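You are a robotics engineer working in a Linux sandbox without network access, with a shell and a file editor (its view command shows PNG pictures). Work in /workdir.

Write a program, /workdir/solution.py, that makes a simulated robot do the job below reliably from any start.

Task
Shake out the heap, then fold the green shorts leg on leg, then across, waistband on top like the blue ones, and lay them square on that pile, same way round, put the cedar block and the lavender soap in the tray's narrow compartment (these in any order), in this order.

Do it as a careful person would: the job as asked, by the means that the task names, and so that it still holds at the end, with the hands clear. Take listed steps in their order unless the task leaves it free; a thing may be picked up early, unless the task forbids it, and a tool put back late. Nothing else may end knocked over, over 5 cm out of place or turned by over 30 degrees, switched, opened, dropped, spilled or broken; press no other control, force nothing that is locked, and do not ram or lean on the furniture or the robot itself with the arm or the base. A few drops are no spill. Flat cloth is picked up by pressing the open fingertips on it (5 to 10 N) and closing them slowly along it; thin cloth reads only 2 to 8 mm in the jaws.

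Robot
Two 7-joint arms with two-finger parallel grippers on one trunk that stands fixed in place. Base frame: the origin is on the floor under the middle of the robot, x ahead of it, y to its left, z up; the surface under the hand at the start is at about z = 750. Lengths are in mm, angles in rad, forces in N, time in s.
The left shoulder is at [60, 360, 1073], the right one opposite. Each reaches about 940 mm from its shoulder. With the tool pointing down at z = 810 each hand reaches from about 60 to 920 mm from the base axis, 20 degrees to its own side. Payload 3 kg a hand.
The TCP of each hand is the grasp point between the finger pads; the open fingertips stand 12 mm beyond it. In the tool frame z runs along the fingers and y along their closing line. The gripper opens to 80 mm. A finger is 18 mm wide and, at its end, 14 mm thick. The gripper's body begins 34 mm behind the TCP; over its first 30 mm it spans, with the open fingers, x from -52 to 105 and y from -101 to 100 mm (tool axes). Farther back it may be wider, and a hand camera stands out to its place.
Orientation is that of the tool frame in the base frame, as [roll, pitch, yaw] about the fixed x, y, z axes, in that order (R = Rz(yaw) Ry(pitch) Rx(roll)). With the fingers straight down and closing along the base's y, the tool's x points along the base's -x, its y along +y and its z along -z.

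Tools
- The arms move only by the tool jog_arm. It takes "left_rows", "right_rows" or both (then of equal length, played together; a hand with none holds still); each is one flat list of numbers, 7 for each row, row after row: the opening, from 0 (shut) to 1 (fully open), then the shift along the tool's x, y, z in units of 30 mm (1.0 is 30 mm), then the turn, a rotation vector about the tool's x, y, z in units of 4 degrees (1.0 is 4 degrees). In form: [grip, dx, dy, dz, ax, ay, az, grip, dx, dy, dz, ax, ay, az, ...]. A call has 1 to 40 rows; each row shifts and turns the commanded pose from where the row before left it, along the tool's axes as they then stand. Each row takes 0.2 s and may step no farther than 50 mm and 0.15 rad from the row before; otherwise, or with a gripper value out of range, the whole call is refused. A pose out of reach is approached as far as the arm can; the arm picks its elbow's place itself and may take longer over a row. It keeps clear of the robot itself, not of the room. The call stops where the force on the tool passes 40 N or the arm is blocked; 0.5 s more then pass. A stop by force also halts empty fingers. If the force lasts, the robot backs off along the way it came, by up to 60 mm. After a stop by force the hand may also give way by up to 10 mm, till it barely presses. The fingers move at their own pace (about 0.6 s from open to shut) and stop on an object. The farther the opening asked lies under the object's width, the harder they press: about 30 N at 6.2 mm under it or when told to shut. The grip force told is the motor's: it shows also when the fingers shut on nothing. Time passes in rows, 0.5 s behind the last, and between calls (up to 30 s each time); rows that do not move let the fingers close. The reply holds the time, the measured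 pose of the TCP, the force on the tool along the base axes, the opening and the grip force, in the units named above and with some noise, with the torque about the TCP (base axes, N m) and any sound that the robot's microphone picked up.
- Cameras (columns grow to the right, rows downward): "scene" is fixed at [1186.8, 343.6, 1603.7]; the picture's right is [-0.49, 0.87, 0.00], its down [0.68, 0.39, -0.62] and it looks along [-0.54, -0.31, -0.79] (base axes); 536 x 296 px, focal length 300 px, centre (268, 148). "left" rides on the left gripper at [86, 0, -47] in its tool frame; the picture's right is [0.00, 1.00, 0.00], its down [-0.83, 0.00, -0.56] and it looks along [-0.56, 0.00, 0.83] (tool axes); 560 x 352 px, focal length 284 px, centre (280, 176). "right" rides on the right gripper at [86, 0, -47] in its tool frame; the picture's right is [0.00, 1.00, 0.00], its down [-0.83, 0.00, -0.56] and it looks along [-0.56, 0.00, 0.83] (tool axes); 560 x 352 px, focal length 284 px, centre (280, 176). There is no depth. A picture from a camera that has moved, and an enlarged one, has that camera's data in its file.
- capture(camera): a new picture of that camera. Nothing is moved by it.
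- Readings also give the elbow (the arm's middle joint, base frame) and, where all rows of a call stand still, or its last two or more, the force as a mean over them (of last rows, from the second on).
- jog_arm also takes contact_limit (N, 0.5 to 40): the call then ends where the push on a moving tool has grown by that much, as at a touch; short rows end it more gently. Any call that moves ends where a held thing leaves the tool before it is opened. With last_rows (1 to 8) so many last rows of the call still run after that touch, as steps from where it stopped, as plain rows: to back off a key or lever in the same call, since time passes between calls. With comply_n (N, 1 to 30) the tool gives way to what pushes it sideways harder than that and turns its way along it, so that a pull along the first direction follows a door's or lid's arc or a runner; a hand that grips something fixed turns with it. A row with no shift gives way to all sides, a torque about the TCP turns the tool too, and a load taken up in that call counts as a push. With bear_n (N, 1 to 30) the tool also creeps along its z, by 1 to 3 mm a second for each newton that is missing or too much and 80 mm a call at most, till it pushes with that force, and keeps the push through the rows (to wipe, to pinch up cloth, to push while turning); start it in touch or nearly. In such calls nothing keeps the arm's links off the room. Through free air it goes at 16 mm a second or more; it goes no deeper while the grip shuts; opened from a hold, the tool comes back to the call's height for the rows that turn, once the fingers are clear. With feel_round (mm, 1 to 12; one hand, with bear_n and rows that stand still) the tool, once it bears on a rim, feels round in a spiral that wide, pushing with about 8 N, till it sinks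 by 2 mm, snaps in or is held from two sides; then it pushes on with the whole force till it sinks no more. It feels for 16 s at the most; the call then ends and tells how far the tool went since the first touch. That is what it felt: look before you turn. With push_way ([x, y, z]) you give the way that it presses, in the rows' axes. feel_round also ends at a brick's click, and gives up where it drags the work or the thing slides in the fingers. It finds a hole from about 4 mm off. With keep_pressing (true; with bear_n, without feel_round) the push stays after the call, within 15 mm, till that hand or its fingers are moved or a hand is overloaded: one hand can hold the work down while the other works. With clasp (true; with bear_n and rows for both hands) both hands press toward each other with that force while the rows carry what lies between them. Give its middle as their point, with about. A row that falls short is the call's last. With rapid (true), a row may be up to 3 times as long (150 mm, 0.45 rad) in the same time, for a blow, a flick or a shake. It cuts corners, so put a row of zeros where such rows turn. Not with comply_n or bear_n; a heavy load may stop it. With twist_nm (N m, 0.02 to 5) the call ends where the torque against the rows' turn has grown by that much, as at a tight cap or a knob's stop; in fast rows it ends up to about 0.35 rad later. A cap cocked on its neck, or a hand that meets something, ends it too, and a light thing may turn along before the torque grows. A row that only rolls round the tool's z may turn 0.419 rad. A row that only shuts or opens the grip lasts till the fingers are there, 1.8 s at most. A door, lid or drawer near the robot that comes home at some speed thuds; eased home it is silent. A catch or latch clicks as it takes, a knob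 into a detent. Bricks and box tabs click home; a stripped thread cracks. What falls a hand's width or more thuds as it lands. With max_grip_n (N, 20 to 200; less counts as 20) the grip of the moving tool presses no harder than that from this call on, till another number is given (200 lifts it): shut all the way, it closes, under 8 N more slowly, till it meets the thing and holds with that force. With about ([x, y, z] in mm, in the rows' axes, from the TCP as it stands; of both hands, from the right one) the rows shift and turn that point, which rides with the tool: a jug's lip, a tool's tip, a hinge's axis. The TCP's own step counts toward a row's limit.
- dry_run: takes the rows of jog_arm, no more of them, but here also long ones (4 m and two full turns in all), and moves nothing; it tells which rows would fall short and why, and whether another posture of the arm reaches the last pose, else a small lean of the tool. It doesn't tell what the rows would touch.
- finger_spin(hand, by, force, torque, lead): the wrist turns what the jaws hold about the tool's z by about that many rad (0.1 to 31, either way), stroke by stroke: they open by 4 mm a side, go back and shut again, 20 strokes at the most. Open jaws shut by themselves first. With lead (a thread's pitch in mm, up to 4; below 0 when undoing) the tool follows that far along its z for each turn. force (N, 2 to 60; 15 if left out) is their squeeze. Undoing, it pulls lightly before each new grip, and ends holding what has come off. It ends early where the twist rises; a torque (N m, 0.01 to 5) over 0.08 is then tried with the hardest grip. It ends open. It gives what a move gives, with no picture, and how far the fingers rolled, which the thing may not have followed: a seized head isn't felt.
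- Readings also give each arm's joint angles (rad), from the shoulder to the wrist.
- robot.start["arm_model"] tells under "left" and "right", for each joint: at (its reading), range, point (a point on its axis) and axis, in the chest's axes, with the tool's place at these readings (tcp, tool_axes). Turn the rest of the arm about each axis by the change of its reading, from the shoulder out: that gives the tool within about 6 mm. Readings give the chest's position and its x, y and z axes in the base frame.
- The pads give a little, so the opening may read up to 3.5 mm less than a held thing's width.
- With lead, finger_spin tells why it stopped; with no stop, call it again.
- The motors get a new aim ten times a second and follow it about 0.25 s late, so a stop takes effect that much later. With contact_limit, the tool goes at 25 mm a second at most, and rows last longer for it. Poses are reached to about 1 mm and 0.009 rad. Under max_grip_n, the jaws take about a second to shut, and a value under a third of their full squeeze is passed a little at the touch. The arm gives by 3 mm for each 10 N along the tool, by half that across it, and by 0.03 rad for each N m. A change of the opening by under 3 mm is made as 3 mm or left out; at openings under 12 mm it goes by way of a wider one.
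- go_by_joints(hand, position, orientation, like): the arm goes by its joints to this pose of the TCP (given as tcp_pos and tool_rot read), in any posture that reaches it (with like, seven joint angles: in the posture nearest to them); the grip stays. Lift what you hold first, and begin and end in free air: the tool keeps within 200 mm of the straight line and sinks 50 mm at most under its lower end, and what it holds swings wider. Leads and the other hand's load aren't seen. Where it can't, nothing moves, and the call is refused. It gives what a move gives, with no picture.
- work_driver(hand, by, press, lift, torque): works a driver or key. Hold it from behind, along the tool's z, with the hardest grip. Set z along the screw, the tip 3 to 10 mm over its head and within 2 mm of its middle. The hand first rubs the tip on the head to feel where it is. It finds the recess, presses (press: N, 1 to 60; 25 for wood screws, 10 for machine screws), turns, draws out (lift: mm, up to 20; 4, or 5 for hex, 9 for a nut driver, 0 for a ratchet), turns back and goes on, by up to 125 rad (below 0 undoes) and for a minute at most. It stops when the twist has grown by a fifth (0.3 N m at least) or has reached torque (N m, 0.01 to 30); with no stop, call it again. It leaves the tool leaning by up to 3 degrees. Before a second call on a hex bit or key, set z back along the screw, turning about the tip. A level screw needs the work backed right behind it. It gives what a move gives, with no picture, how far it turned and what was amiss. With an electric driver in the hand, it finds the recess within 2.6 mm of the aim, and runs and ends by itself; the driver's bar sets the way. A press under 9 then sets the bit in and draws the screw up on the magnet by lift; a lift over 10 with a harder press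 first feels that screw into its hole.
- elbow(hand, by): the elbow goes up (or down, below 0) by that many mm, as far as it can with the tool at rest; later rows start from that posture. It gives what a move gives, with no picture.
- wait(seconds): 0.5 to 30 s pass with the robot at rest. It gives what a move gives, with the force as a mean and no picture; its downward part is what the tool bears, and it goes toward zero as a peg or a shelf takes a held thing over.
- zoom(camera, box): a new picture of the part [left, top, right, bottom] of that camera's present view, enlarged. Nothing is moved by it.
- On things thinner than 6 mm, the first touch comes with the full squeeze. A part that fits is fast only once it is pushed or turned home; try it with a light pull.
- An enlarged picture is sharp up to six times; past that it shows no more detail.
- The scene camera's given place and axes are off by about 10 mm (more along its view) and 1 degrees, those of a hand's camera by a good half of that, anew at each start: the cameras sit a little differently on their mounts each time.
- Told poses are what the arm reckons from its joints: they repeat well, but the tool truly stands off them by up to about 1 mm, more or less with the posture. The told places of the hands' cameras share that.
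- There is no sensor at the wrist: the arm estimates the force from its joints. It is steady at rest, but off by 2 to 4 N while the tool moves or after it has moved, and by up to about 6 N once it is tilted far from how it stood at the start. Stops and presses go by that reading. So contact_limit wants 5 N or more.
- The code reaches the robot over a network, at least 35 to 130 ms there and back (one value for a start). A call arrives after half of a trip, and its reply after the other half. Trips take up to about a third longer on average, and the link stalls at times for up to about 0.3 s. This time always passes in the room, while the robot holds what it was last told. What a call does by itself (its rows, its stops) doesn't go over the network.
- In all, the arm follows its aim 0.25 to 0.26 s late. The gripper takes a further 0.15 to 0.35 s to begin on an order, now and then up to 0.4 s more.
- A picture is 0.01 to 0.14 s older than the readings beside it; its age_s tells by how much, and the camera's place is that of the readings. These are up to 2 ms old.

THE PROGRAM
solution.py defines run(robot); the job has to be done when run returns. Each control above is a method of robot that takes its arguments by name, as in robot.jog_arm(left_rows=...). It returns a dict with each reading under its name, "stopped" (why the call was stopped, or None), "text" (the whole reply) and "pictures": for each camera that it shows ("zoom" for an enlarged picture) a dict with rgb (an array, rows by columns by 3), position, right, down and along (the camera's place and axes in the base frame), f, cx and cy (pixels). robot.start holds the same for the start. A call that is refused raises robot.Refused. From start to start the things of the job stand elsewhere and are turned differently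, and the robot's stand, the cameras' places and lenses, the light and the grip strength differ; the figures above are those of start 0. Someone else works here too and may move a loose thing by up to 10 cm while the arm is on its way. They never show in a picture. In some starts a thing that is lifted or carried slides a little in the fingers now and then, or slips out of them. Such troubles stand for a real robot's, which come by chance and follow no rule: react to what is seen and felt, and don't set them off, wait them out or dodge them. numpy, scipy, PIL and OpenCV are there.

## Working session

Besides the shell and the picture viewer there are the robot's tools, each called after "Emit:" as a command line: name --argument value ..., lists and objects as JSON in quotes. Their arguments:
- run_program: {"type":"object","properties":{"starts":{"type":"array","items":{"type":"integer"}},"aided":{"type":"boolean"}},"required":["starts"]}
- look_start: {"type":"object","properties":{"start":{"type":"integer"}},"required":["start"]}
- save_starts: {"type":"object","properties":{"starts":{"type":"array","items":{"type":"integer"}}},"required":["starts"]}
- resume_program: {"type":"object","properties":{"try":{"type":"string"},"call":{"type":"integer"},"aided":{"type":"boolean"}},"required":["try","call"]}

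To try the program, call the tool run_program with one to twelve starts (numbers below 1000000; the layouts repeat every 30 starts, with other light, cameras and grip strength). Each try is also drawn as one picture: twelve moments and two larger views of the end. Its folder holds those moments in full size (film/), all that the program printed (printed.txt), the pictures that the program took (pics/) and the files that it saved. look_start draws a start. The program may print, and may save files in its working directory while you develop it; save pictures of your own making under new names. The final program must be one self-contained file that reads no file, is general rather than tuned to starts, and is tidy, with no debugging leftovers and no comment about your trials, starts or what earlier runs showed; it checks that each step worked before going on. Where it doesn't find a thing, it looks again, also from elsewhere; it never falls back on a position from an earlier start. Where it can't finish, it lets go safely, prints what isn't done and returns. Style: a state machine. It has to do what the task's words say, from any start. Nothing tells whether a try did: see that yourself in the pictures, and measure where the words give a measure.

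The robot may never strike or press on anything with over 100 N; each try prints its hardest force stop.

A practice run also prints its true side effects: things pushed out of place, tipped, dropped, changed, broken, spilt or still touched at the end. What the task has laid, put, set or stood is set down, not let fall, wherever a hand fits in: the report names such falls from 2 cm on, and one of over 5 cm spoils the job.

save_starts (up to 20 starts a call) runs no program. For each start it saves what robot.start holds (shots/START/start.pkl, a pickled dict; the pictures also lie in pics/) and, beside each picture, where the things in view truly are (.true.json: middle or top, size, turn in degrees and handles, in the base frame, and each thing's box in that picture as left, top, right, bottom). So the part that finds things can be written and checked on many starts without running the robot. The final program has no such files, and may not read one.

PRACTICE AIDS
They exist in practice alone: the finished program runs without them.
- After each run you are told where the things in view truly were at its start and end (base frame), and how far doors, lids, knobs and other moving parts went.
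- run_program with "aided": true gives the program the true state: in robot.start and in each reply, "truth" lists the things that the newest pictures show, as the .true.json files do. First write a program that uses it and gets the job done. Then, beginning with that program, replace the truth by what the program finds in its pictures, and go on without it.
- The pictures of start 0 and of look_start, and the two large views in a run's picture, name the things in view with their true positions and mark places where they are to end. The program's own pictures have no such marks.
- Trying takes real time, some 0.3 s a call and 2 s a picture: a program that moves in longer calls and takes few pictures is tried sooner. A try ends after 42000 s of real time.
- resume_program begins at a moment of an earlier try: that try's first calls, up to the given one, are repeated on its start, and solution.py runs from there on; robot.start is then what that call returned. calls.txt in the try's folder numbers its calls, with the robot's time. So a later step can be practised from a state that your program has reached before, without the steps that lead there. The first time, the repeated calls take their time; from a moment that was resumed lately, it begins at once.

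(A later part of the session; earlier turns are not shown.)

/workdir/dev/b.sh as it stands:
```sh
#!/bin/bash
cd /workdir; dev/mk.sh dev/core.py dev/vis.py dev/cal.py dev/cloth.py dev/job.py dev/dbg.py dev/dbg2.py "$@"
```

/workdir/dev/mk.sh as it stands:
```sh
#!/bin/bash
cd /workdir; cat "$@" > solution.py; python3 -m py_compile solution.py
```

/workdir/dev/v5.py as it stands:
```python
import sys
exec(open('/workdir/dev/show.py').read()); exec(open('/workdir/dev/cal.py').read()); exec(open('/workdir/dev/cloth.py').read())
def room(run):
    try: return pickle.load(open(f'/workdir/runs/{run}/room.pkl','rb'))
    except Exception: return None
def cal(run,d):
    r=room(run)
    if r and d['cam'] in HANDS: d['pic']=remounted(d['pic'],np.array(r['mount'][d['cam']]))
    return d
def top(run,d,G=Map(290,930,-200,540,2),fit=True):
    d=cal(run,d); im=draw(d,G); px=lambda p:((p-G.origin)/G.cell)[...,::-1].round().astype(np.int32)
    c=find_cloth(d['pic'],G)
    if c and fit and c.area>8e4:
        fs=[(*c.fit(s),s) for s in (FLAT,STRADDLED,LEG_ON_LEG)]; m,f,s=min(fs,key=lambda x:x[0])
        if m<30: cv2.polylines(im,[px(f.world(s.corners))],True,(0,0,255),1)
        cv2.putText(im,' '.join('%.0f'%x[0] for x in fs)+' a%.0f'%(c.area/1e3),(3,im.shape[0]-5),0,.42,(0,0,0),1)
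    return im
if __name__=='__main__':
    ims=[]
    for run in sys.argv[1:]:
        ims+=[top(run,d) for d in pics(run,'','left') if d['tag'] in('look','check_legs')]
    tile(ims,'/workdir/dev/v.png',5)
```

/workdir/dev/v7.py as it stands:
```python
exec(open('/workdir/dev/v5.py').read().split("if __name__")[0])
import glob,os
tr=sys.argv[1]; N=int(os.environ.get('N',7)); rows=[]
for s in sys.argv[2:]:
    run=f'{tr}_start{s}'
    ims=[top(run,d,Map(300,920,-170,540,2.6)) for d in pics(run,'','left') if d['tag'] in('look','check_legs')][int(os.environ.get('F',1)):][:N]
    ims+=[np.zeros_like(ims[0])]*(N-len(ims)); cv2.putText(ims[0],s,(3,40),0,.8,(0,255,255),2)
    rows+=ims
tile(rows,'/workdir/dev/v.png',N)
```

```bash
    g,f=_fit(self,shape); note('fit',[k for k,v in globals().items() if v is shape][0],g,f.origin,f.yaw); return g,f
Cloth.fit=_fitted
_hl=hanging_length
def hanging_length(*a):
    r=_hl(*a); note('length',r); return r
_pb=Job.plan_block
def _planned(self,name,block):
    r=_pb(self,name,block); note('carry',name,block.origin,block.yaw,r and r.__dict__); return r
Job.plan_block=_planned
_aim=Job.aim
def _aimed(self,p):
    r=_aim(self,p); note('aim',*[x for h in p for x in (p[h].corner.tip,r[h].corner.tip)]); return r
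Job.aim=_aimed
def furnish(job,room):
    job.mount={h:np.array(v) for h,v in room['mount'].items()}; job.near=room['near']; job.left=room['left']
    job.tray=Box(room['tray'][:2],room['tray'][2],TRAY); job.pile=Frame(room['pile'][:2],room['pile'][2])
    job.blocks={n:Box(b[:2],b[2],BLOCKS[n][1]) for n,b in room['blocks'].items()}; job.recover=job.let_go
    _pickle.dump(room,open('room.pkl','wb'))
def snap(job,tag):
    old=getattr(job.arms,'tag',''); job.arms.tag=tag; job.arms.zoom('scene',[110,20,380,200]); job.arms.tag=old
Way.__repr__=lambda w:f'Way({np.round(w.pos)},{w.yaw:.0f},{np.round(w.tilt)},{w.grip})'
E
cat > dev/e12m.py <<'E'

JOB=[]
def mock_setup(r):
    r.start['pictures']={'scene':r.start['pictures']['scene']}
    def poly():
        j=JOB[0]; t=j.arms.tag; n=j.visits['look']
        if j.tray is None: return None
        f=Frame([j.near+480,j.tray.corners()[:,1].max()+320],0)
        if t in('take_tail','change_hold'): return [[480,-20],[560,60],[600,330],[480,330],[430,80]],755
        if t=='shake_out': x,y=r.cmd['left'][0][:2]; return [[x-50,y],[x+50,y],[x+50,y],[x-50,y]],np.array([1460,1460,840,840])
        if t in('check_legs',): return Frame([j.near+55,j.left-90],90).world(LEG_ON_LEG.corners),755
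        if t in('check_pile',): return j.pile.world(PACKET.corners+(40*(j.visits['check_pile']==1),0)),800
        if t.endswith(('block','blocks')): return None
        l=j.lays[-1]
        if l=='heap': return [[480,0],[680,30],[700,200],[520,230],[450,120]],755
        if l=='ends': return f.world([[0,250],[-30,0],[0,-250],[-330,-100],[-300,200]]),755
        if l=='hems': return Frame(f.world([-420,0]),180).world(STRADDLED.corners),755
        if l=='waist': return f.world(FLAT.corners),755
    r.poly=poly
    r.shut=lambda:JOB[0].carry.width if JOB[0].arms.tag.endswith('_block') else 4.
    jog=r.jog_arm
    def jog2(**k):
        out=jog(**k); j=JOB[0]
        if j.arms.tag=='put_block' and 'contact_limit' in k:
            for t in r.truth:
                if t['name']==j.loose[0]: t['centre']=list(r.cmd['right'][0]); t['yaw']=90.*(j.carry.width<50); t['foot_top_z']=[756,779]
        return out
    r.jog_arm=jog2
def run(robot):
    job=Job(robot); JOB[:]=[job]; job.run()
E
dev/b.sh dev/e12m.py; NEAR=5 timeout 550 python3 dev/mock.py 1 23 2>&1 | cut -c1-200 | tail -40; grep '#' /tmp/mock/log.txt | cut -c1-170 | tail -50
```

```text
from collections import Counter

import cv2
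import numpy as np
from scipy import ndimage, optimize
call 154 WRIST 0.09
call 159 WRIST 0.17
call 160 WRIST 0.17
call 163 WRIST 0.01
call 164 WRIST 0.01
call 165 WRIST 0.1
The job is done.
clock 338.7999999999999 calls 197
call 51 WRIST 0.17
call 52 WRIST 0.17
call 62 NEAR -24 [array([835., 137., 839.]), array([528., 136., 837.])] 3 9 [ 565.  213. 1081.] [ 528.  136. 1097.]
call 63 NEAR -25 [array([835., 137., 839.]), array([528., 136., 772.])] 3 9 [ 565.  213. 1081.] [ 528.  136. 1080.]
call 64 NEAR -12 [array([835., 137., 839.]), array([528., 136., 772.])] 3 9 [ 565.  213. 1081.] [ 528.  136. 1032.]
call 65 NEAR -25 [array([835., 137., 839.]), array([528., 136., 812.])] 3 9 [ 565.  213. 1081.] [ 528.  136. 1072.]
call 66 NEAR -25 [array([832., 137., 776.]), array([528., 136., 774.])] 3 9 [ 567.  211. 1028.] [ 528.  136. 1034.]
call 67 NEAR -26 [array([832., 137., 776.]), array([528., 136., 774.])] 3 9 [ 567.  211. 1028.] [ 528.  136. 1034.]
call 68 NEAR -18 [array([ 788.,  324., 1100.]), array([ 788.,   14., 1100.])] 3 9 [ 582.  210. 1045.] [ 528.  136. 1057.]
call 70 WRIST 0.17
call 71 WRIST 0.17
call 80 WRIST 0.08
call 81 WRIST 0.08
call 82 WRIST 0.09
call 83 WRIST 0.21
call 134 WRIST 0.17
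call 135 WRIST 0.17
call 145 NEAR -24 [array([835., 137., 839.]), array([528., 136., 837.])] 3 9 [ 565.  213. 1081.] [ 528.  136. 1097.]
call 146 NEAR -25 [array([835., 137., 839.]), array([528., 136., 772.])] 3 9 [ 565.  213. 1081.] [ 528.  136. 1080.]
call 147 NEAR -12 [array([835., 137., 839.]), array([528., 136., 772.])] 3 9 [ 565.  213. 1081.] [ 528.  136. 1032.]
call 148 NEAR -25 [array([835., 137., 839.]), array([528., 136., 812.])] 3 9 [ 565.  213. 1081.] [ 528.  136. 1072.]
call 149 NEAR -25 [array([832., 137., 776.]), array([528., 136., 774.])] 3 9 [ 567.  211. 1028.] [ 528.  136. 1034.]
call 150 NEAR -26 [array([832., 137., 776.]), array([528., 136., 774.])] 3 9 [ 567.  211. 1028.] [ 528.  136. 1034.]
call 151 NEAR -18 [array([ 788.,  324., 1100.]), array([ 788.,   14., 1100.])] 3 9 [ 582.  210. 1045.] [ 528.  136. 1057.]
call 153 WRIST 0.17
call 154 WRIST 0.17
call 163 WRIST 0.08
call 164 WRIST 0.08
call 165 WRIST 0.09
call 166 WRIST 0.21
The job is done.
clock 330.59999999999985 calls 196
  # packet [-268.  -285.5] [-1.  1.] 69655.5 True
  # carry cedar block [ 778.1 -205.8] 67.83 {'take': Way([ 778. -206.  769.],68,[ -4. -20.],0.8), 'put': Way([ 509. -186.  775.],90,[  4. -20.],None), 'width': np.float64
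  # carry cedar block [ 777.8 -206.2] 66.58 {'take': Way([ 778. -206.  769.],67,[ -4. -20.],0.8), 'put': Way([ 509. -186.  775.],90,[  4. -20.],None), 'width': np.float64
  # put [-44.9 170.1]
  # carry lavender soap [ 781.1 -306.9] 83.62 {'take': Way([ 781. -307.  767.],174,[0. 0.],1.0), 'put': Way([ 629. -176.  773.],-90,[0. 0.],None), 'width': np.float64(66.
  # carry lavender soap [ 780.7 -307.2] 84.03 {'take': Way([ 781. -307.  767.],174,[0. 0.],1.0), 'put': Way([ 629. -176.  773.],-90,[0. 0.],None), 'width': np.float64(66.
  # put [ 75.4 180.1]
  # -> lift_heap  ['heap'] 45688.0
  # length 623.66
  # fit FLAT 52.47 [537.6 160.3] 176.74
  # fit TUCKED 34.56 [512.7 199.7] 170.38
  # fit STRADDLED 33.66 [539.  167.4] 175.95
  # -> take_corners hems ['heap', 'heap', 'ends'] 122992.0
  # aim [566.  335.2] [567.2 335.7] [ 868.  -114.8] [ 867.6 -111.9]
  # fit FLAT 19.85 [436.6 136.6] 179.9
  # fit TUCKED 27.93 [407.7 136.6] -179.88
  # fit STRADDLED 1.56 [448.5 136.2] 179.97
  # -> take_corners waist ['heap', 'ends', 'hems'] 179620.0
  # aim [448.5 321.7] [447.7 321.5] [449.2 -50. ] [449.1 -50.1]
  # fit FLAT 1.48 [868.2 136.7] 0.01
  # fit TUCKED 21.47 [878.4 136.3] -0.1
  # -> fold_legs  ['ends', 'hems', 'waist'] 220188.0
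  # fit LEG_ON_LEG 1.32 [443.2 363.6] 89.96
  # -> fold_across  ['waist', 'creased', 'heap'] 110508.0
  # packet [-230.  -285.5] [41.5  1. ] 70767.0 False
  # -> lift_heap  ['creased', 'heap', 'heap'] 45700.0
  # length 623.55
  # fit FLAT 52.51 [537.3 163.4] 176.28
  # fit TUCKED 34.57 [512.  199.3] 170.5
  # fit STRADDLED 33.68 [538.6 168.4] 175.6
  # -> take_corners hems ['heap', 'heap', 'ends'] 122992.0
  # aim [566.  335.1] [567.2 335.6] [ 868.  -114.9] [ 867.6 -112. ]
  # fit FLAT 19.83 [436.7 136.9] 179.86
  # fit TUCKED 27.93 [408.2 134.9] -179.64
  # fit STRADDLED 1.56 [448.5 136.2] 179.97
  # -> take_corners waist ['heap', 'ends', 'hems'] 179624.0
  # aim [449.2 322.3] [447.6 321.9] [449.2 -50.1] [449.1 -50.2]
  # fit FLAT 1.48 [868.2 136.8] 0.01
  # fit TUCKED 21.47 [878.4 136.2] -0.11
  # -> fold_legs  ['ends', 'hems', 'waist'] 220188.0
  # fit LEG_ON_LEG 1.32 [443.2 363.6] 89.96
  # -> fold_across  ['waist', 'creased', 'heap'] 110492.0
  # fit PACKET 0.68 [ 716.3 -295.6] -0.03
  # packet [-269.  -285.5] [-0.5  1. ] 70281.0 True
  # carry cedar block [ 845.2 -204.4] 105.05 {'take': Way([ 845. -204.  771.],105,[ 13. -17.],0.8), 'put': Way([ 543. -236.  777.],89,[  8. -20.],None), 'width': np.float
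  # carry cedar block [ 845.1 -204.1] 104.41 {'take': Way([ 845. -204.  771.],104,[ 13. -17.],0.8), 'put': Way([ 543. -236.  777.],89,[  8. -20.],None), 'width': np.float
  # put [-45.  170.2]
  # carry lavender soap [ 835.7 -368.3] 78.12 {'take': Way([ 836. -368.  767.],168,[20. -4.],1.0), 'put': Way([ 663. -229.  773.],89,[ -0. -20.],None), 'width': np.float6
  # carry lavender soap [ 836.6 -368.3] 78.75 {'take': Way([ 837. -368.  767.],169,[20. -4.],1.0), 'put': Way([ 663. -229.  773.],89,[ -0. -20.],None), 'width': np.float6
  # put [ 75.3 178. ]
```

```bash
cd /workdir; cat > dev/e12.py <<'E'

LIMIT=300
E
dev/b.sh dev/e12.py; python3 -c "import ast;ast.parse(open('solution.py').read())"
```

```text
(no output)
```

Emit:
run_program --starts '[0,1,2,3,5,6,9,11,12,13,14,15]' --aided true

```text
start 0: the program ran to its end; ended at 351 s after 157 calls; force stops 1, the hardest at 40 N; side effects: shorts is still touched; picture: runs/019_start0/film.png
truly, at the start (base frame, mm): green shorts middle [586.0, 105.0, 781.0], its own corners (two of the hem, then the upper outer ends) [[633.0, 90.0, 751.0], [623.0, 213.0, 751.0], [514.0, 226.0, 755.0], [488.0, 66.0, 752.0]], the middle of its top edge [561.0, 175.0, 751.0], 19% lying open; cedar block middle [776.0, -199.0, 761.0], turned -108.0 degrees; tray's narrow compartment top [552.0, -178.0, 756.0], turned -92.0 degrees; lavender soap middle [777.0, -335.0, 762.0], turned -93.0 degrees; folded blue shorts middle [545.0, -392.0, 780.0], turned -92.0 degrees; pine linen tray middle [545.0, -347.0, 762.0], turned -92.0 degrees; folded blue shorts middle [528.0, -402.0, 764.0], turned -93.0 degrees
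truly, at the end (base frame, mm): green shorts middle [572.0, 201.0, 782.0], its own corners (two of the hem, then the upper outer ends) [[601.0, 201.0, 808.0], [643.0, 159.0, 751.0], [545.0, 191.0, 751.0], [574.0, 236.0, 752.0]], the middle of its top edge [582.0, 193.0, 761.0], 16% lying open; cedar block middle [776.0, -199.0, 761.0], turned -108.0 degrees; tray's narrow compartment top [552.0, -178.0, 756.0], turned -92.0 degrees; lavender soap middle [777.0, -335.0, 762.0], turned -93.0 degrees; folded blue shorts middle [545.0, -392.0, 780.0], turned -92.0 degrees; folded blue shorts middle [528.0, -402.0, 764.0], turned -93.0 degrees; pine linen tray middle [545.0, -347.0, 762.0], turned -92.0 degrees
Not done: fold the green shorts and lay them square on the pile; put the cedar block in the narrow compartment; put the lavender soap in the narrow compartment.

start 1: the program ran to its end; ended at 434 s after 188 calls; force stops 0; side effects: none; picture: runs/019_start1/film.png
truly, at the start (base frame, mm): green shorts middle [576.0, 117.0, 781.0], its own corners (two of the hem, then the upper outer ends) [[530.0, 158.0, 751.0], [550.0, 50.0, 751.0], [561.0, 39.0, 783.0], [470.0, 115.0, 752.0]], the middle of its top edge [610.0, 37.0, 807.0], 22% lying open; cedar block middle [778.0, -206.0, 761.0], turned -113.0 degrees; tray's narrow compartment top [556.0, -186.0, 756.0], turned -90.0 degrees; lavender soap middle [781.0, -307.0, 762.0], turned -97.0 degrees; folded blue shorts middle [555.0, -400.0, 780.0], turned -90.0 degrees; pine linen tray middle [555.0, -355.0, 762.0], turned -90.0 degrees; folded blue shorts middle [539.0, -412.0, 764.0], turned -91.0 degrees
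truly, at the end (base frame, mm): green shorts middle [530.0, -366.0, 801.0], its own corners (two of the hem, then the upper outer ends) [[595.0, -519.0, 797.0], [565.0, -515.0, 791.0], [683.0, -434.0, 797.0], [688.0, -378.0, 794.0]], the middle of its top edge [683.0, -257.0, 796.0], 31% lying open; cedar block middle [511.0, -175.0, 767.0], turned 174.0 degrees; tray's narrow compartment top [556.0, -186.0, 756.0], turned -90.0 degrees; lavender soap middle [632.0, -180.0, 768.0], turned -1.0 degrees; folded blue shorts middle [555.0, -400.0, 780.0], turned -90.0 degrees; folded blue shorts middle [539.0, -412.0, 764.0], turned -91.0 degrees; pine linen tray middle [555.0, -355.0, 762.0], turned -90.0 degrees
The job is done.

start 2: the program ran to its end; ended at 257 s after 110 calls; force stops 0; side effects: none; picture: runs/019_start2/film.png
truly, at the start (base frame, mm): green shorts middle [574.0, 115.0, 781.0], its own corners (two of the hem, then the upper outer ends) [[527.0, 129.0, 751.0], [537.0, 7.0, 751.0], [646.0, -6.0, 755.0], [672.0, 154.0, 752.0]], the middle of its top edge [599.0, 44.0, 751.0], 19% lying open; cedar block middle [770.0, -140.0, 761.0], turned -85.0 degrees; tray's narrow compartment top [545.0, -226.0, 756.0], turned -91.0 degrees; lavender soap middle [772.0, -308.0, 762.0], turned -61.0 degrees; pine linen tray middle [543.0, -395.0, 762.0], turned -91.0 degrees; folded blue shorts middle [544.0, -440.0, 780.0], turned -90.0 degrees; folded blue shorts middle [527.0, -452.0, 764.0], turned -91.0 degrees
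truly, at the end (base frame, mm): green shorts middle [527.0, -420.0, 799.0], its own corners (two of the hem, then the upper outer ends) [[571.0, -557.0, 789.0], [608.0, -546.0, 797.0], [664.0, -484.0, 789.0], [670.0, -482.0, 826.0]], the middle of its top edge [678.0, -315.0, 809.0], 29% lying open; cedar block middle [499.0, -226.0, 767.0], turned -90.0 degrees; tray's narrow compartment top [545.0, -226.0, 756.0], turned -91.0 degrees; lavender soap middle [620.0, -215.0, 768.0], turned 9.0 degrees; folded blue shorts middle [544.0, -440.0, 780.0], turned -90.0 degrees; folded blue shorts middle [527.0, -452.0, 764.0], turned -91.0 degrees; pine linen tray middle [543.0, -395.0, 762.0], turned -91.0 degrees
The job is done.

start 3: the program ran to its end; ended at 303 s after 123 calls; force stops 0; side effects: none; picture: runs/019_start3/film.png
truly, at the start (base frame, mm): green shorts middle [584.0, 103.0, 781.0], its own corners (two of the hem, then the upper outer ends) [[630.0, 62.0, 751.0], [610.0, 169.0, 751.0], [600.0, 181.0, 783.0], [690.0, 105.0, 752.0]], the middle of its top edge [550.0, 183.0, 807.0], 22% lying open; cedar block middle [792.0, -179.0, 761.0], turned -70.0 degrees; tray's narrow compartment top [550.0, -181.0, 756.0], turned -90.0 degrees; lavender soap middle [797.0, -331.0, 762.0], turned -102.0 degrees; folded blue shorts middle [551.0, -395.0, 780.0], turned -89.0 degrees; pine linen tray middle [550.0, -350.0, 762.0], turned -90.0 degrees; folded blue shorts middle [535.0, -407.0, 764.0], turned -91.0 degrees
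truly, at the end (base frame, mm): green shorts middle [487.0, 8.0, 786.0], its own corners (two of the hem, then the upper outer ends) [[503.0, -34.0, 751.0], [427.0, -17.0, 751.0], [554.0, -77.0, 837.0], [471.0, -66.0, 810.0]], the middle of its top edge [585.0, 43.0, 760.0], 14% lying open; cedar block middle [792.0, -179.0, 761.0], turned -70.0 degrees; tray's narrow compartment top [550.0, -181.0, 756.0], turned -90.0 degrees; lavender soap middle [797.0, -331.0, 762.0], turned -102.0 degrees; folded blue shorts middle [551.0, -395.0, 780.0], turned -89.0 degrees; folded blue shorts middle [535.0, -407.0, 764.0], turned -91.0 degrees; pine linen tray middle [550.0, -350.0, 762.0], turned -90.0 degrees
Not done: fold the green shorts and lay them square on the pile; put the cedar block in the narrow compartment; put the lavender soap in the narrow compartment.

start 5: the program ran to its end; ended at 242 s after 110 calls; force stops 0; side effects: none; picture: runs/019_start5/film.png
truly, at the start (base frame, mm): green shorts middle [576.0, 117.0, 781.0], its own corners (two of the hem, then the upper outer ends) [[530.0, 158.0, 751.0], [550.0, 50.0, 751.0], [561.0, 39.0, 783.0], [470.0, 115.0, 752.0]], the middle of its top edge [610.0, 37.0, 807.0], 22% lying open; cedar block middle [791.0, -153.0, 761.0], turned -86.0 degrees; tray's narrow compartment top [546.0, -189.0, 756.0], turned -89.0 degrees; lavender soap middle [770.0, -306.0, 762.0], turned -72.0 degrees; folded blue shorts middle [549.0, -402.0, 780.0], turned -89.0 degrees; pine linen tray middle [547.0, -358.0, 762.0], turned -89.0 degrees; folded blue shorts middle [533.0, -414.0, 764.0], turned -90.0 degrees
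truly, at the end (base frame, mm): green shorts middle [523.0, -377.0, 799.0], its own corners (two of the hem, then the upper outer ends) [[593.0, -521.0, 792.0], [617.0, -508.0, 796.0], [665.0, -417.0, 794.0], [654.0, -450.0, 801.0]], the middle of its top edge [668.0, -278.0, 808.0], 30% lying open; cedar block middle [501.0, -189.0, 767.0], turned 91.0 degrees; tray's narrow compartment top [546.0, -189.0, 756.0], turned -89.0 degrees; lavender soap middle [620.0, -176.0, 768.0], turned 0.0 degrees; folded blue shorts middle [549.0, -402.0, 780.0], turned -89.0 degrees; folded blue shorts middle [533.0, -414.0, 764.0], turned -90.0 degrees; pine linen tray middle [547.0, -358.0, 762.0], turned -89.0 degrees
The job is done.

start 6: the program ran to its end; ended at 332 s after 140 calls; force stops 0; side effects: shorts is still touched; picture: runs/019_start6/film.png
truly, at the start (base frame, mm): green shorts middle [586.0, 105.0, 781.0], its own corners (two of the hem, then the upper outer ends) [[633.0, 90.0, 751.0], [623.0, 213.0, 751.0], [514.0, 226.0, 755.0], [488.0, 66.0, 752.0]], the middle of its top edge [561.0, 175.0, 751.0], 19% lying open; cedar block middle [768.0, -153.0, 761.0], turned -82.0 degrees; tray's narrow compartment top [550.0, -181.0, 756.0], turned -90.0 degrees; lavender soap middle [800.0, -297.0, 762.0], turned -70.0 degrees; folded blue shorts middle [551.0, -395.0, 780.0], turned -89.0 degrees; pine linen tray middle [550.0, -350.0, 762.0], turned -90.0 degrees; folded blue shorts middle [535.0, -406.0, 764.0], turned -91.0 degrees
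truly, at the end (base frame, mm): green shorts middle [649.0, 248.0, 760.0], its own corners (two of the hem, then the upper outer ends) [[650.0, 420.0, 751.0], [830.0, -81.0, 763.0], [421.0, 167.0, 758.0], [619.0, 488.0, 764.0]], the middle of its top edge [503.0, 342.0, 762.0], 50% lying open; cedar block middle [767.0, -153.0, 761.0], turned -82.0 degrees; tray's narrow compartment top [550.0, -181.0, 756.0], turned -90.0 degrees; lavender soap middle [800.0, -297.0, 762.0], turned -70.0 degrees; pine linen tray middle [550.0, -350.0, 762.0], turned -90.0 degrees; folded blue shorts middle [551.0, -395.0, 780.0], turned -89.0 degrees; folded blue shorts middle [535.0, -406.0, 764.0], turned -91.0 degrees
Not done: fold the green shorts and lay them square on the pile; put the cedar block in the narrow compartment; put the lavender soap in the narrow compartment.

start 9: the program ran to its end; ended at 334 s after 135 calls; force stops 0; side effects: shorts is still touched; picture: runs/019_start9/film.png
truly, at the start (base frame, mm): green shorts middle [586.0, 105.0, 781.0], its own corners (two of the hem, then the upper outer ends) [[633.0, 90.0, 751.0], [623.0, 213.0, 751.0], [514.0, 226.0, 755.0], [488.0, 66.0, 752.0]], the middle of its top edge [561.0, 175.0, 751.0], 19% lying open; cedar block middle [798.0, -137.0, 761.0], turned -70.0 degrees; tray's narrow compartment top [543.0, -224.0, 756.0], turned -93.0 degrees; lavender soap middle [784.0, -300.0, 762.0], turned -84.0 degrees; folded blue shorts middle [535.0, -438.0, 780.0], turned -92.0 degrees; pine linen tray middle [536.0, -393.0, 762.0], turned -93.0 degrees; folded blue shorts middle [518.0, -448.0, 764.0], turned -93.0 degrees
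truly, at the end (base frame, mm): green shorts middle [618.0, 143.0, 760.0], its own corners (two of the hem, then the upper outer ends) [[379.0, -1.0, 764.0], [396.0, 337.0, 766.0], [800.0, 315.0, 775.0], [791.0, 2.0, 775.0]], the middle of its top edge [781.0, 125.0, 783.0], 59% lying open; cedar block middle [798.0, -137.0, 761.0], turned -70.0 degrees; lavender soap middle [784.0, -300.0, 762.0], turned -84.0 degrees
Not done: fold the green shorts and lay them square on the pile; put the cedar block in the narrow compartment; put the lavender soap in the narrow compartment.

start 11: the program ran to its end; ended at 312 s after 135 calls; force stops 0; side effects: shorts is still touched; picture: runs/019_start11/film.png
truly, at the start (base frame, mm): green shorts middle [574.0, 115.0, 781.0], its own corners (two of the hem, then the upper outer ends) [[527.0, 129.0, 751.0], [537.0, 7.0, 751.0], [646.0, -6.0, 755.0], [672.0, 154.0, 752.0]], the middle of its top edge [599.0, 44.0, 751.0], 19% lying open; cedar block middle [788.0, -157.0, 761.0], turned -112.0 degrees; tray's narrow compartment top [538.0, -193.0, 756.0], turned -89.0 degrees; lavender soap middle [795.0, -305.0, 762.0], turned -84.0 degrees; folded blue shorts middle [543.0, -406.0, 780.0], turned -88.0 degrees; folded blue shorts middle [527.0, -417.0, 764.0], turned -90.0 degrees; pine linen tray middle [541.0, -362.0, 762.0], turned -89.0 degrees
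truly, at the end (base frame, mm): green shorts middle [624.0, 164.0, 758.0], its own corners (two of the hem, then the upper outer ends) [[405.0, -72.0, 765.0], [368.0, 346.0, 768.0], [796.0, 344.0, 796.0], [791.0, -3.0, 776.0]], the middle of its top edge [769.0, 179.0, 760.0], 68% lying open; cedar block middle [788.0, -157.0, 761.0], turned -112.0 degrees; tray's narrow compartment top [538.0, -193.0, 756.0], turned -89.0 degrees; lavender soap middle [795.0, -305.0, 762.0], turned -84.0 degrees
Not done: fold the green shorts and lay them square on the pile; put the cedar block in the narrow compartment; put the lavender soap in the narrow compartment.

start 12: the program ran to its end; ended at 246 s after 110 calls; force stops 0; side effects: none; picture: runs/019_start12/film.png
truly, at the start (base frame, mm): green shorts middle [584.0, 103.0, 781.0], its own corners (two of the hem, then the upper outer ends) [[630.0, 62.0, 751.0], [610.0, 169.0, 751.0], [600.0, 181.0, 783.0], [690.0, 105.0, 752.0]], the middle of its top edge [550.0, 183.0, 807.0], 22% lying open; cedar block middle [765.0, -128.0, 761.0], turned -66.0 degrees; tray's narrow compartment top [534.0, -219.0, 756.0], turned -91.0 degrees; lavender soap middle [777.0, -263.0, 762.0], turned -77.0 degrees; folded blue shorts middle [534.0, -433.0, 780.0], turned -90.0 degrees; pine linen tray middle [533.0, -388.0, 762.0], turned -91.0 degrees; folded blue shorts middle [517.0, -445.0, 764.0], turned -91.0 degrees
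truly, at the end (base frame, mm): green shorts middle [501.0, -410.0, 802.0], its own corners (two of the hem, then the upper outer ends) [[550.0, -566.0, 796.0], [510.0, -546.0, 789.0], [641.0, -484.0, 808.0], [629.0, -428.0, 789.0]], the middle of its top edge [659.0, -321.0, 810.0], 29% lying open; cedar block middle [492.0, -217.0, 767.0], turned -91.0 degrees; tray's narrow compartment top [534.0, -219.0, 756.0], turned -91.0 degrees; lavender soap middle [612.0, -217.0, 768.0], turned 90.0 degrees; folded blue shorts middle [534.0, -433.0, 780.0], turned -90.0 degrees; folded blue shorts middle [517.0, -445.0, 764.0], turned -91.0 degrees; pine linen tray middle [533.0, -388.0, 762.0], turned -91.0 degrees
The job is done.

start 13: the program ran to its end; ended at 313 s after 133 calls; force stops 1, the hardest at 40 N; side effects: shorts is still touched; picture: runs/019_start13/film.png
truly, at the start (base frame, mm): green shorts middle [584.0, 103.0, 781.0], its own corners (two of the hem, then the upper outer ends) [[630.0, 62.0, 751.0], [610.0, 169.0, 751.0], [600.0, 181.0, 783.0], [690.0, 105.0, 752.0]], the middle of its top edge [550.0, 183.0, 807.0], 22% lying open; cedar block middle [771.0, -184.0, 761.0], turned -79.0 degrees; tray's narrow compartment top [550.0, -181.0, 756.0], turned -90.0 degrees; lavender soap middle [781.0, -331.0, 762.0], turned -108.0 degrees; folded blue shorts middle [551.0, -395.0, 780.0], turned -89.0 degrees; pine linen tray middle [550.0, -350.0, 762.0], turned -90.0 degrees; folded blue shorts middle [535.0, -407.0, 764.0], turned -91.0 degrees
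truly, at the end (base frame, mm): green shorts middle [746.0, 117.0, 767.0], its own corners (two of the hem, then the upper outer ends) [[680.0, -66.0, 771.0], [823.0, 458.0, 798.0], [669.0, 78.0, 787.0], [723.0, -78.0, 757.0]], the middle of its top edge [774.0, -4.0, 765.0], 30% lying open; cedar block middle [771.0, -184.0, 761.0], turned -79.0 degrees; lavender soap middle [781.0, -331.0, 762.0], turned -108.0 degrees; pine linen tray middle [550.0, -350.0, 762.0], turned -90.0 degrees; folded blue shorts middle [551.0, -395.0, 780.0], turned -89.0 degrees; folded blue shorts middle [535.0, -407.0, 764.0], turned -91.0 degrees
Not done: fold the green shorts and lay them square on the pile; put the cedar block in the narrow compartment; put the lavender soap in the narrow compartment.

start 14: the program ran to its end; ended at 254 s after 110 calls; force stops 0; side effects: none; picture: runs/019_start14/film.png
truly, at the start (base frame, mm): green shorts middle [576.0, 117.0, 781.0], its own corners (two of the hem, then the upper outer ends) [[530.0, 158.0, 751.0], [550.0, 50.0, 751.0], [561.0, 39.0, 783.0], [470.0, 115.0, 752.0]], the middle of its top edge [610.0, 37.0, 807.0], 22% lying open; cedar block middle [786.0, -152.0, 761.0], turned -102.0 degrees; tray's narrow compartment top [540.0, -220.0, 756.0], turned -89.0 degrees; lavender soap middle [782.0, -263.0, 762.0], turned -94.0 degrees; folded blue shorts middle [545.0, -434.0, 780.0], turned -88.0 degrees; pine linen tray middle [543.0, -389.0, 762.0], turned -89.0 degrees; folded blue shorts middle [529.0, -444.0, 764.0], turned -90.0 degrees
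truly, at the end (base frame, mm): green shorts middle [517.0, -414.0, 799.0], its own corners (two of the hem, then the upper outer ends) [[582.0, -546.0, 790.0], [599.0, -557.0, 799.0], [658.0, -431.0, 797.0], [654.0, -497.0, 806.0]], the middle of its top edge [657.0, -316.0, 810.0], 29% lying open; cedar block middle [494.0, -220.0, 767.0], turned 91.0 degrees; tray's narrow compartment top [540.0, -220.0, 756.0], turned -89.0 degrees; lavender soap middle [613.0, -210.0, 768.0], turned -3.0 degrees; folded blue shorts middle [545.0, -434.0, 780.0], turned -88.0 degrees; folded blue shorts middle [529.0, -444.0, 764.0], turned -90.0 degrees; pine linen tray middle [543.0, -389.0, 762.0], turned -89.0 degrees
The job is done.

start 15: the program ran to its end; ended at 311 s after 128 calls; force stops 1, the hardest at 40 N; side effects: shorts is still touched; picture: runs/019_start15/film.png
truly, at the start (base frame, mm): green shorts middle [584.0, 103.0, 781.0], its own corners (two of the hem, then the upper outer ends) [[630.0, 62.0, 751.0], [610.0, 169.0, 751.0], [600.0, 181.0, 783.0], [690.0, 105.0, 752.0]], the middle of its top edge [550.0, 183.0, 807.0], 22% lying open; cedar block middle [789.0, -136.0, 761.0], turned -120.0 degrees; tray's narrow compartment top [537.0, -184.0, 756.0], turned -91.0 degrees; lavender soap middle [775.0, -329.0, 762.0], turned -107.0 degrees; folded blue shorts middle [536.0, -397.0, 780.0], turned -90.0 degrees; pine linen tray middle [535.0, -353.0, 762.0], turned -91.0 degrees; folded blue shorts middle [520.0, -410.0, 764.0], turned -91.0 degrees
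truly, at the end (base frame, mm): green shorts middle [553.0, 242.0, 785.0], its own corners (two of the hem, then the upper outer ends) [[502.0, 155.0, 758.0], [529.0, 157.0, 754.0], [582.0, 178.0, 827.0], [553.0, 161.0, 824.0]], the middle of its top edge [558.0, 163.0, 778.0], 15% lying open; cedar block middle [789.0, -136.0, 761.0], turned -120.0 degrees; tray's narrow compartment top [537.0, -184.0, 756.0], turned -91.0 degrees; lavender soap middle [775.0, -329.0, 762.0], turned -107.0 degrees; folded blue shorts middle [536.0, -397.0, 780.0], turned -90.0 degrees; folded blue shorts middle [519.0, -410.0, 764.0], turned -91.0 degrees; pine linen tray middle [535.0, -353.0, 762.0], turned -91.0 degrees
Not done: fold the green shorts and lay them square on the pile; put the cedar block in the narrow compartment; put the lavender soap in the narrow compartment.
```

```bash
cd /workdir; cat > dev/d.sh <<'E'
#!/bin/bash
t=$1; shift
for s in "$@"; do echo "== $s: $(grep -h '# ->\|MISHAP\|# length\|# packet\|OFF\|# fit' /workdir/runs/${t}_start$s/log.txt | sed -E 's/ *# //; s/fit (..)[A-Z_]* ([0-9]+)\.?[0-9]* \[.*\] (-?[0-9]+).*/\1\2@\3/; s/-> ([a-z_]+) ([a-z]*) .*/>\1 \2;/; s/take_corners //; s/length ([0-9]+).*/len\1/; s/OFF.*/OFF/' | tr '\n' ' ')"; done
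E
chmod +x dev/d.sh; dev/d.sh 019 0 1 2 3 5 6 9 11 12 13 14 15; sed -i 's/for s in (FLAT,STRADDLED,LEG_ON_LEG)/for s in (FLAT,TUCKED,STRADDLED,LEG_ON_LEG)/' dev/v5.py; N=7 python3 dev/v7.py 019 0 3 6 9 11 13 15
```

```text
== 0: >lift_heap ; len557 len621 FL61@50 TU52@48 ST49@171 >hems; FL24@77 TU18@78 ST17@80 >seam; FL46@-159 TU31@-166 ST30@-169 >hems; FL37@-179 TU35@175 ST29@177 >lift_heap ; len618 OFF MISHAP shake_out a move was stopped >lift_heap ; len557 OFF MISHAP shake_out a move was stopped >lift_heap ; len591 OFF MISHAP shake_out a move was stopped >lift_heap ; len461 len533 OFF MISHAP shake_out a move was stopped 
== 1: >lift_heap ; len455 len594 FL54@50 TU46@49 ST45@170 >hems; FL33@-173 TU21@-177 ST19@-176 >waist; FL34@1 TU19@2 >fold_legs ; LE10@89 >fold_across ; OFF MISHAP fold_across a hand did not get over the cloth >lift_heap ; len695 FL27@-176 TU28@178 ST8@-176 >waist; FL17@5 TU4@4 >fold_legs ; LE6@90 >fold_across ; PA4@0 packet [-280.1 -288.4] [ 2.2 12.3] 71365.5 True MISHAP take_block the block is not in the fingers 
== 2: >lift_heap ; len562 len595 FL35@163 TU26@164 ST18@171 >waist; FL13@1 TU13@-1 >fold_legs ; LE5@88 >fold_across ; PA4@-3 packet [-276.7 -289.2] [9.6 2.5] 70056.0 True 
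== 3: >lift_heap ; len432 len581 FL31@169 TU34@166 ST30@168 >hems; FL26@-176 TU29@-176 ST7@-175 >waist; FL17@-0 TU13@-3 >fold_legs ; LE7@89 >fold_across ; packet [-279.5 -290.5] [26.5  0.8] 72200.25 False >lift_heap ; len444 OFF MISHAP shake_out a move was stopped OFF >lift_heap ; MISHAP lift_heap the cloth is not in the fingers 
== 5: >lift_heap ; len524 len617 FL28@171 TU26@170 ST10@174 >waist; FL22@1 TU6@1 >fold_legs ; LE6@89 >fold_across ; PA4@0 packet [-275. -284.] [-2.   2.5] 68865.75 True 
== 6: >lift_heap ; len550 len669 FL54@56 TU45@53 ST41@169 >hems; FL49@92 TU32@83 ST40@-168 >seam; FL64@-53 TU50@-151 ST50@-170 >hems; FL25@-71 TU19@-69 ST21@-73 >lift_heap ; len671 FL59@3 TU53@-54 ST50@-164 >hems; FL46@-64 TU39@-68 ST31@-165 >lift_heap ; len600 
== 9: >lift_heap ; len549 len637 FL48@156 TU40@-142 ST32@161 >hems; FL25@78 TU22@80 ST17@83 >seam; FL38@95 TU24@90 ST30@-177 >hems; FL53@-74 TU42@174 ST39@-177 >lift_heap ; len637 FL49@178 TU39@174 ST35@-179 >hems; FL31@-180 TU19@176 ST15@178 >waist; OFF 
== 11: >lift_heap ; len561 len602 FL54@-174 TU44@-147 ST37@-169 >hems; FL33@179 TU31@174 ST31@176 >seam; FL47@89 TU29@81 ST34@86 >hems; FL49@175 TU39@171 ST38@175 >lift_heap ; len646 FL44@179 TU34@173 ST32@179 >hems; FL28@-178 TU25@-179 ST9@-177 >waist; 
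== 12: >lift_heap ; len541 len615 FL22@174 TU27@172 ST5@173 >waist; FL19@3 TU11@2 >fold_legs ; LE5@89 >fold_across ; PA4@-3 packet [-283.1 -296.5] [ 4.9 -0.4] 68897.25 True 
== 13: >lift_heap ; MISHAP lift_heap the cloth is not in the fingers >lift_heap ; len547 len652 FL23@-177 TU24@-177 ST6@-177 >waist; FL13@2 TU11@1 >fold_legs ; MISHAP fold_legs the cloth is not in the fingers FL21@2 TU12@2 ST32@1 >waist; FL48@120 TU40@137 >lift_heap ; len442 len655 FL63@-30 TU55@-145 ST51@-163 >hems; 
== 14: >lift_heap ; len529 len642 FL32@176 TU24@174 ST13@178 >waist; FL31@0 TU17@-2 >fold_legs ; LE7@87 >fold_across ; PA4@1 packet [-282.1 -286.6] [-2.7 -2.5] 70013.25 True 
== 15: >lift_heap ; len432 len582 FL35@172 TU32@169 ST32@172 >hems; FL27@-176 TU26@-177 ST10@-174 >waist; FL18@1 TU11@3 >fold_legs ; LE8@90 >fold_across ; packet [-285.1 -290.1] [25.2 -0.3] 72636.75 False >lift_heap ; len380 len431 OFF MISHAP shake_out a move was stopped 
```

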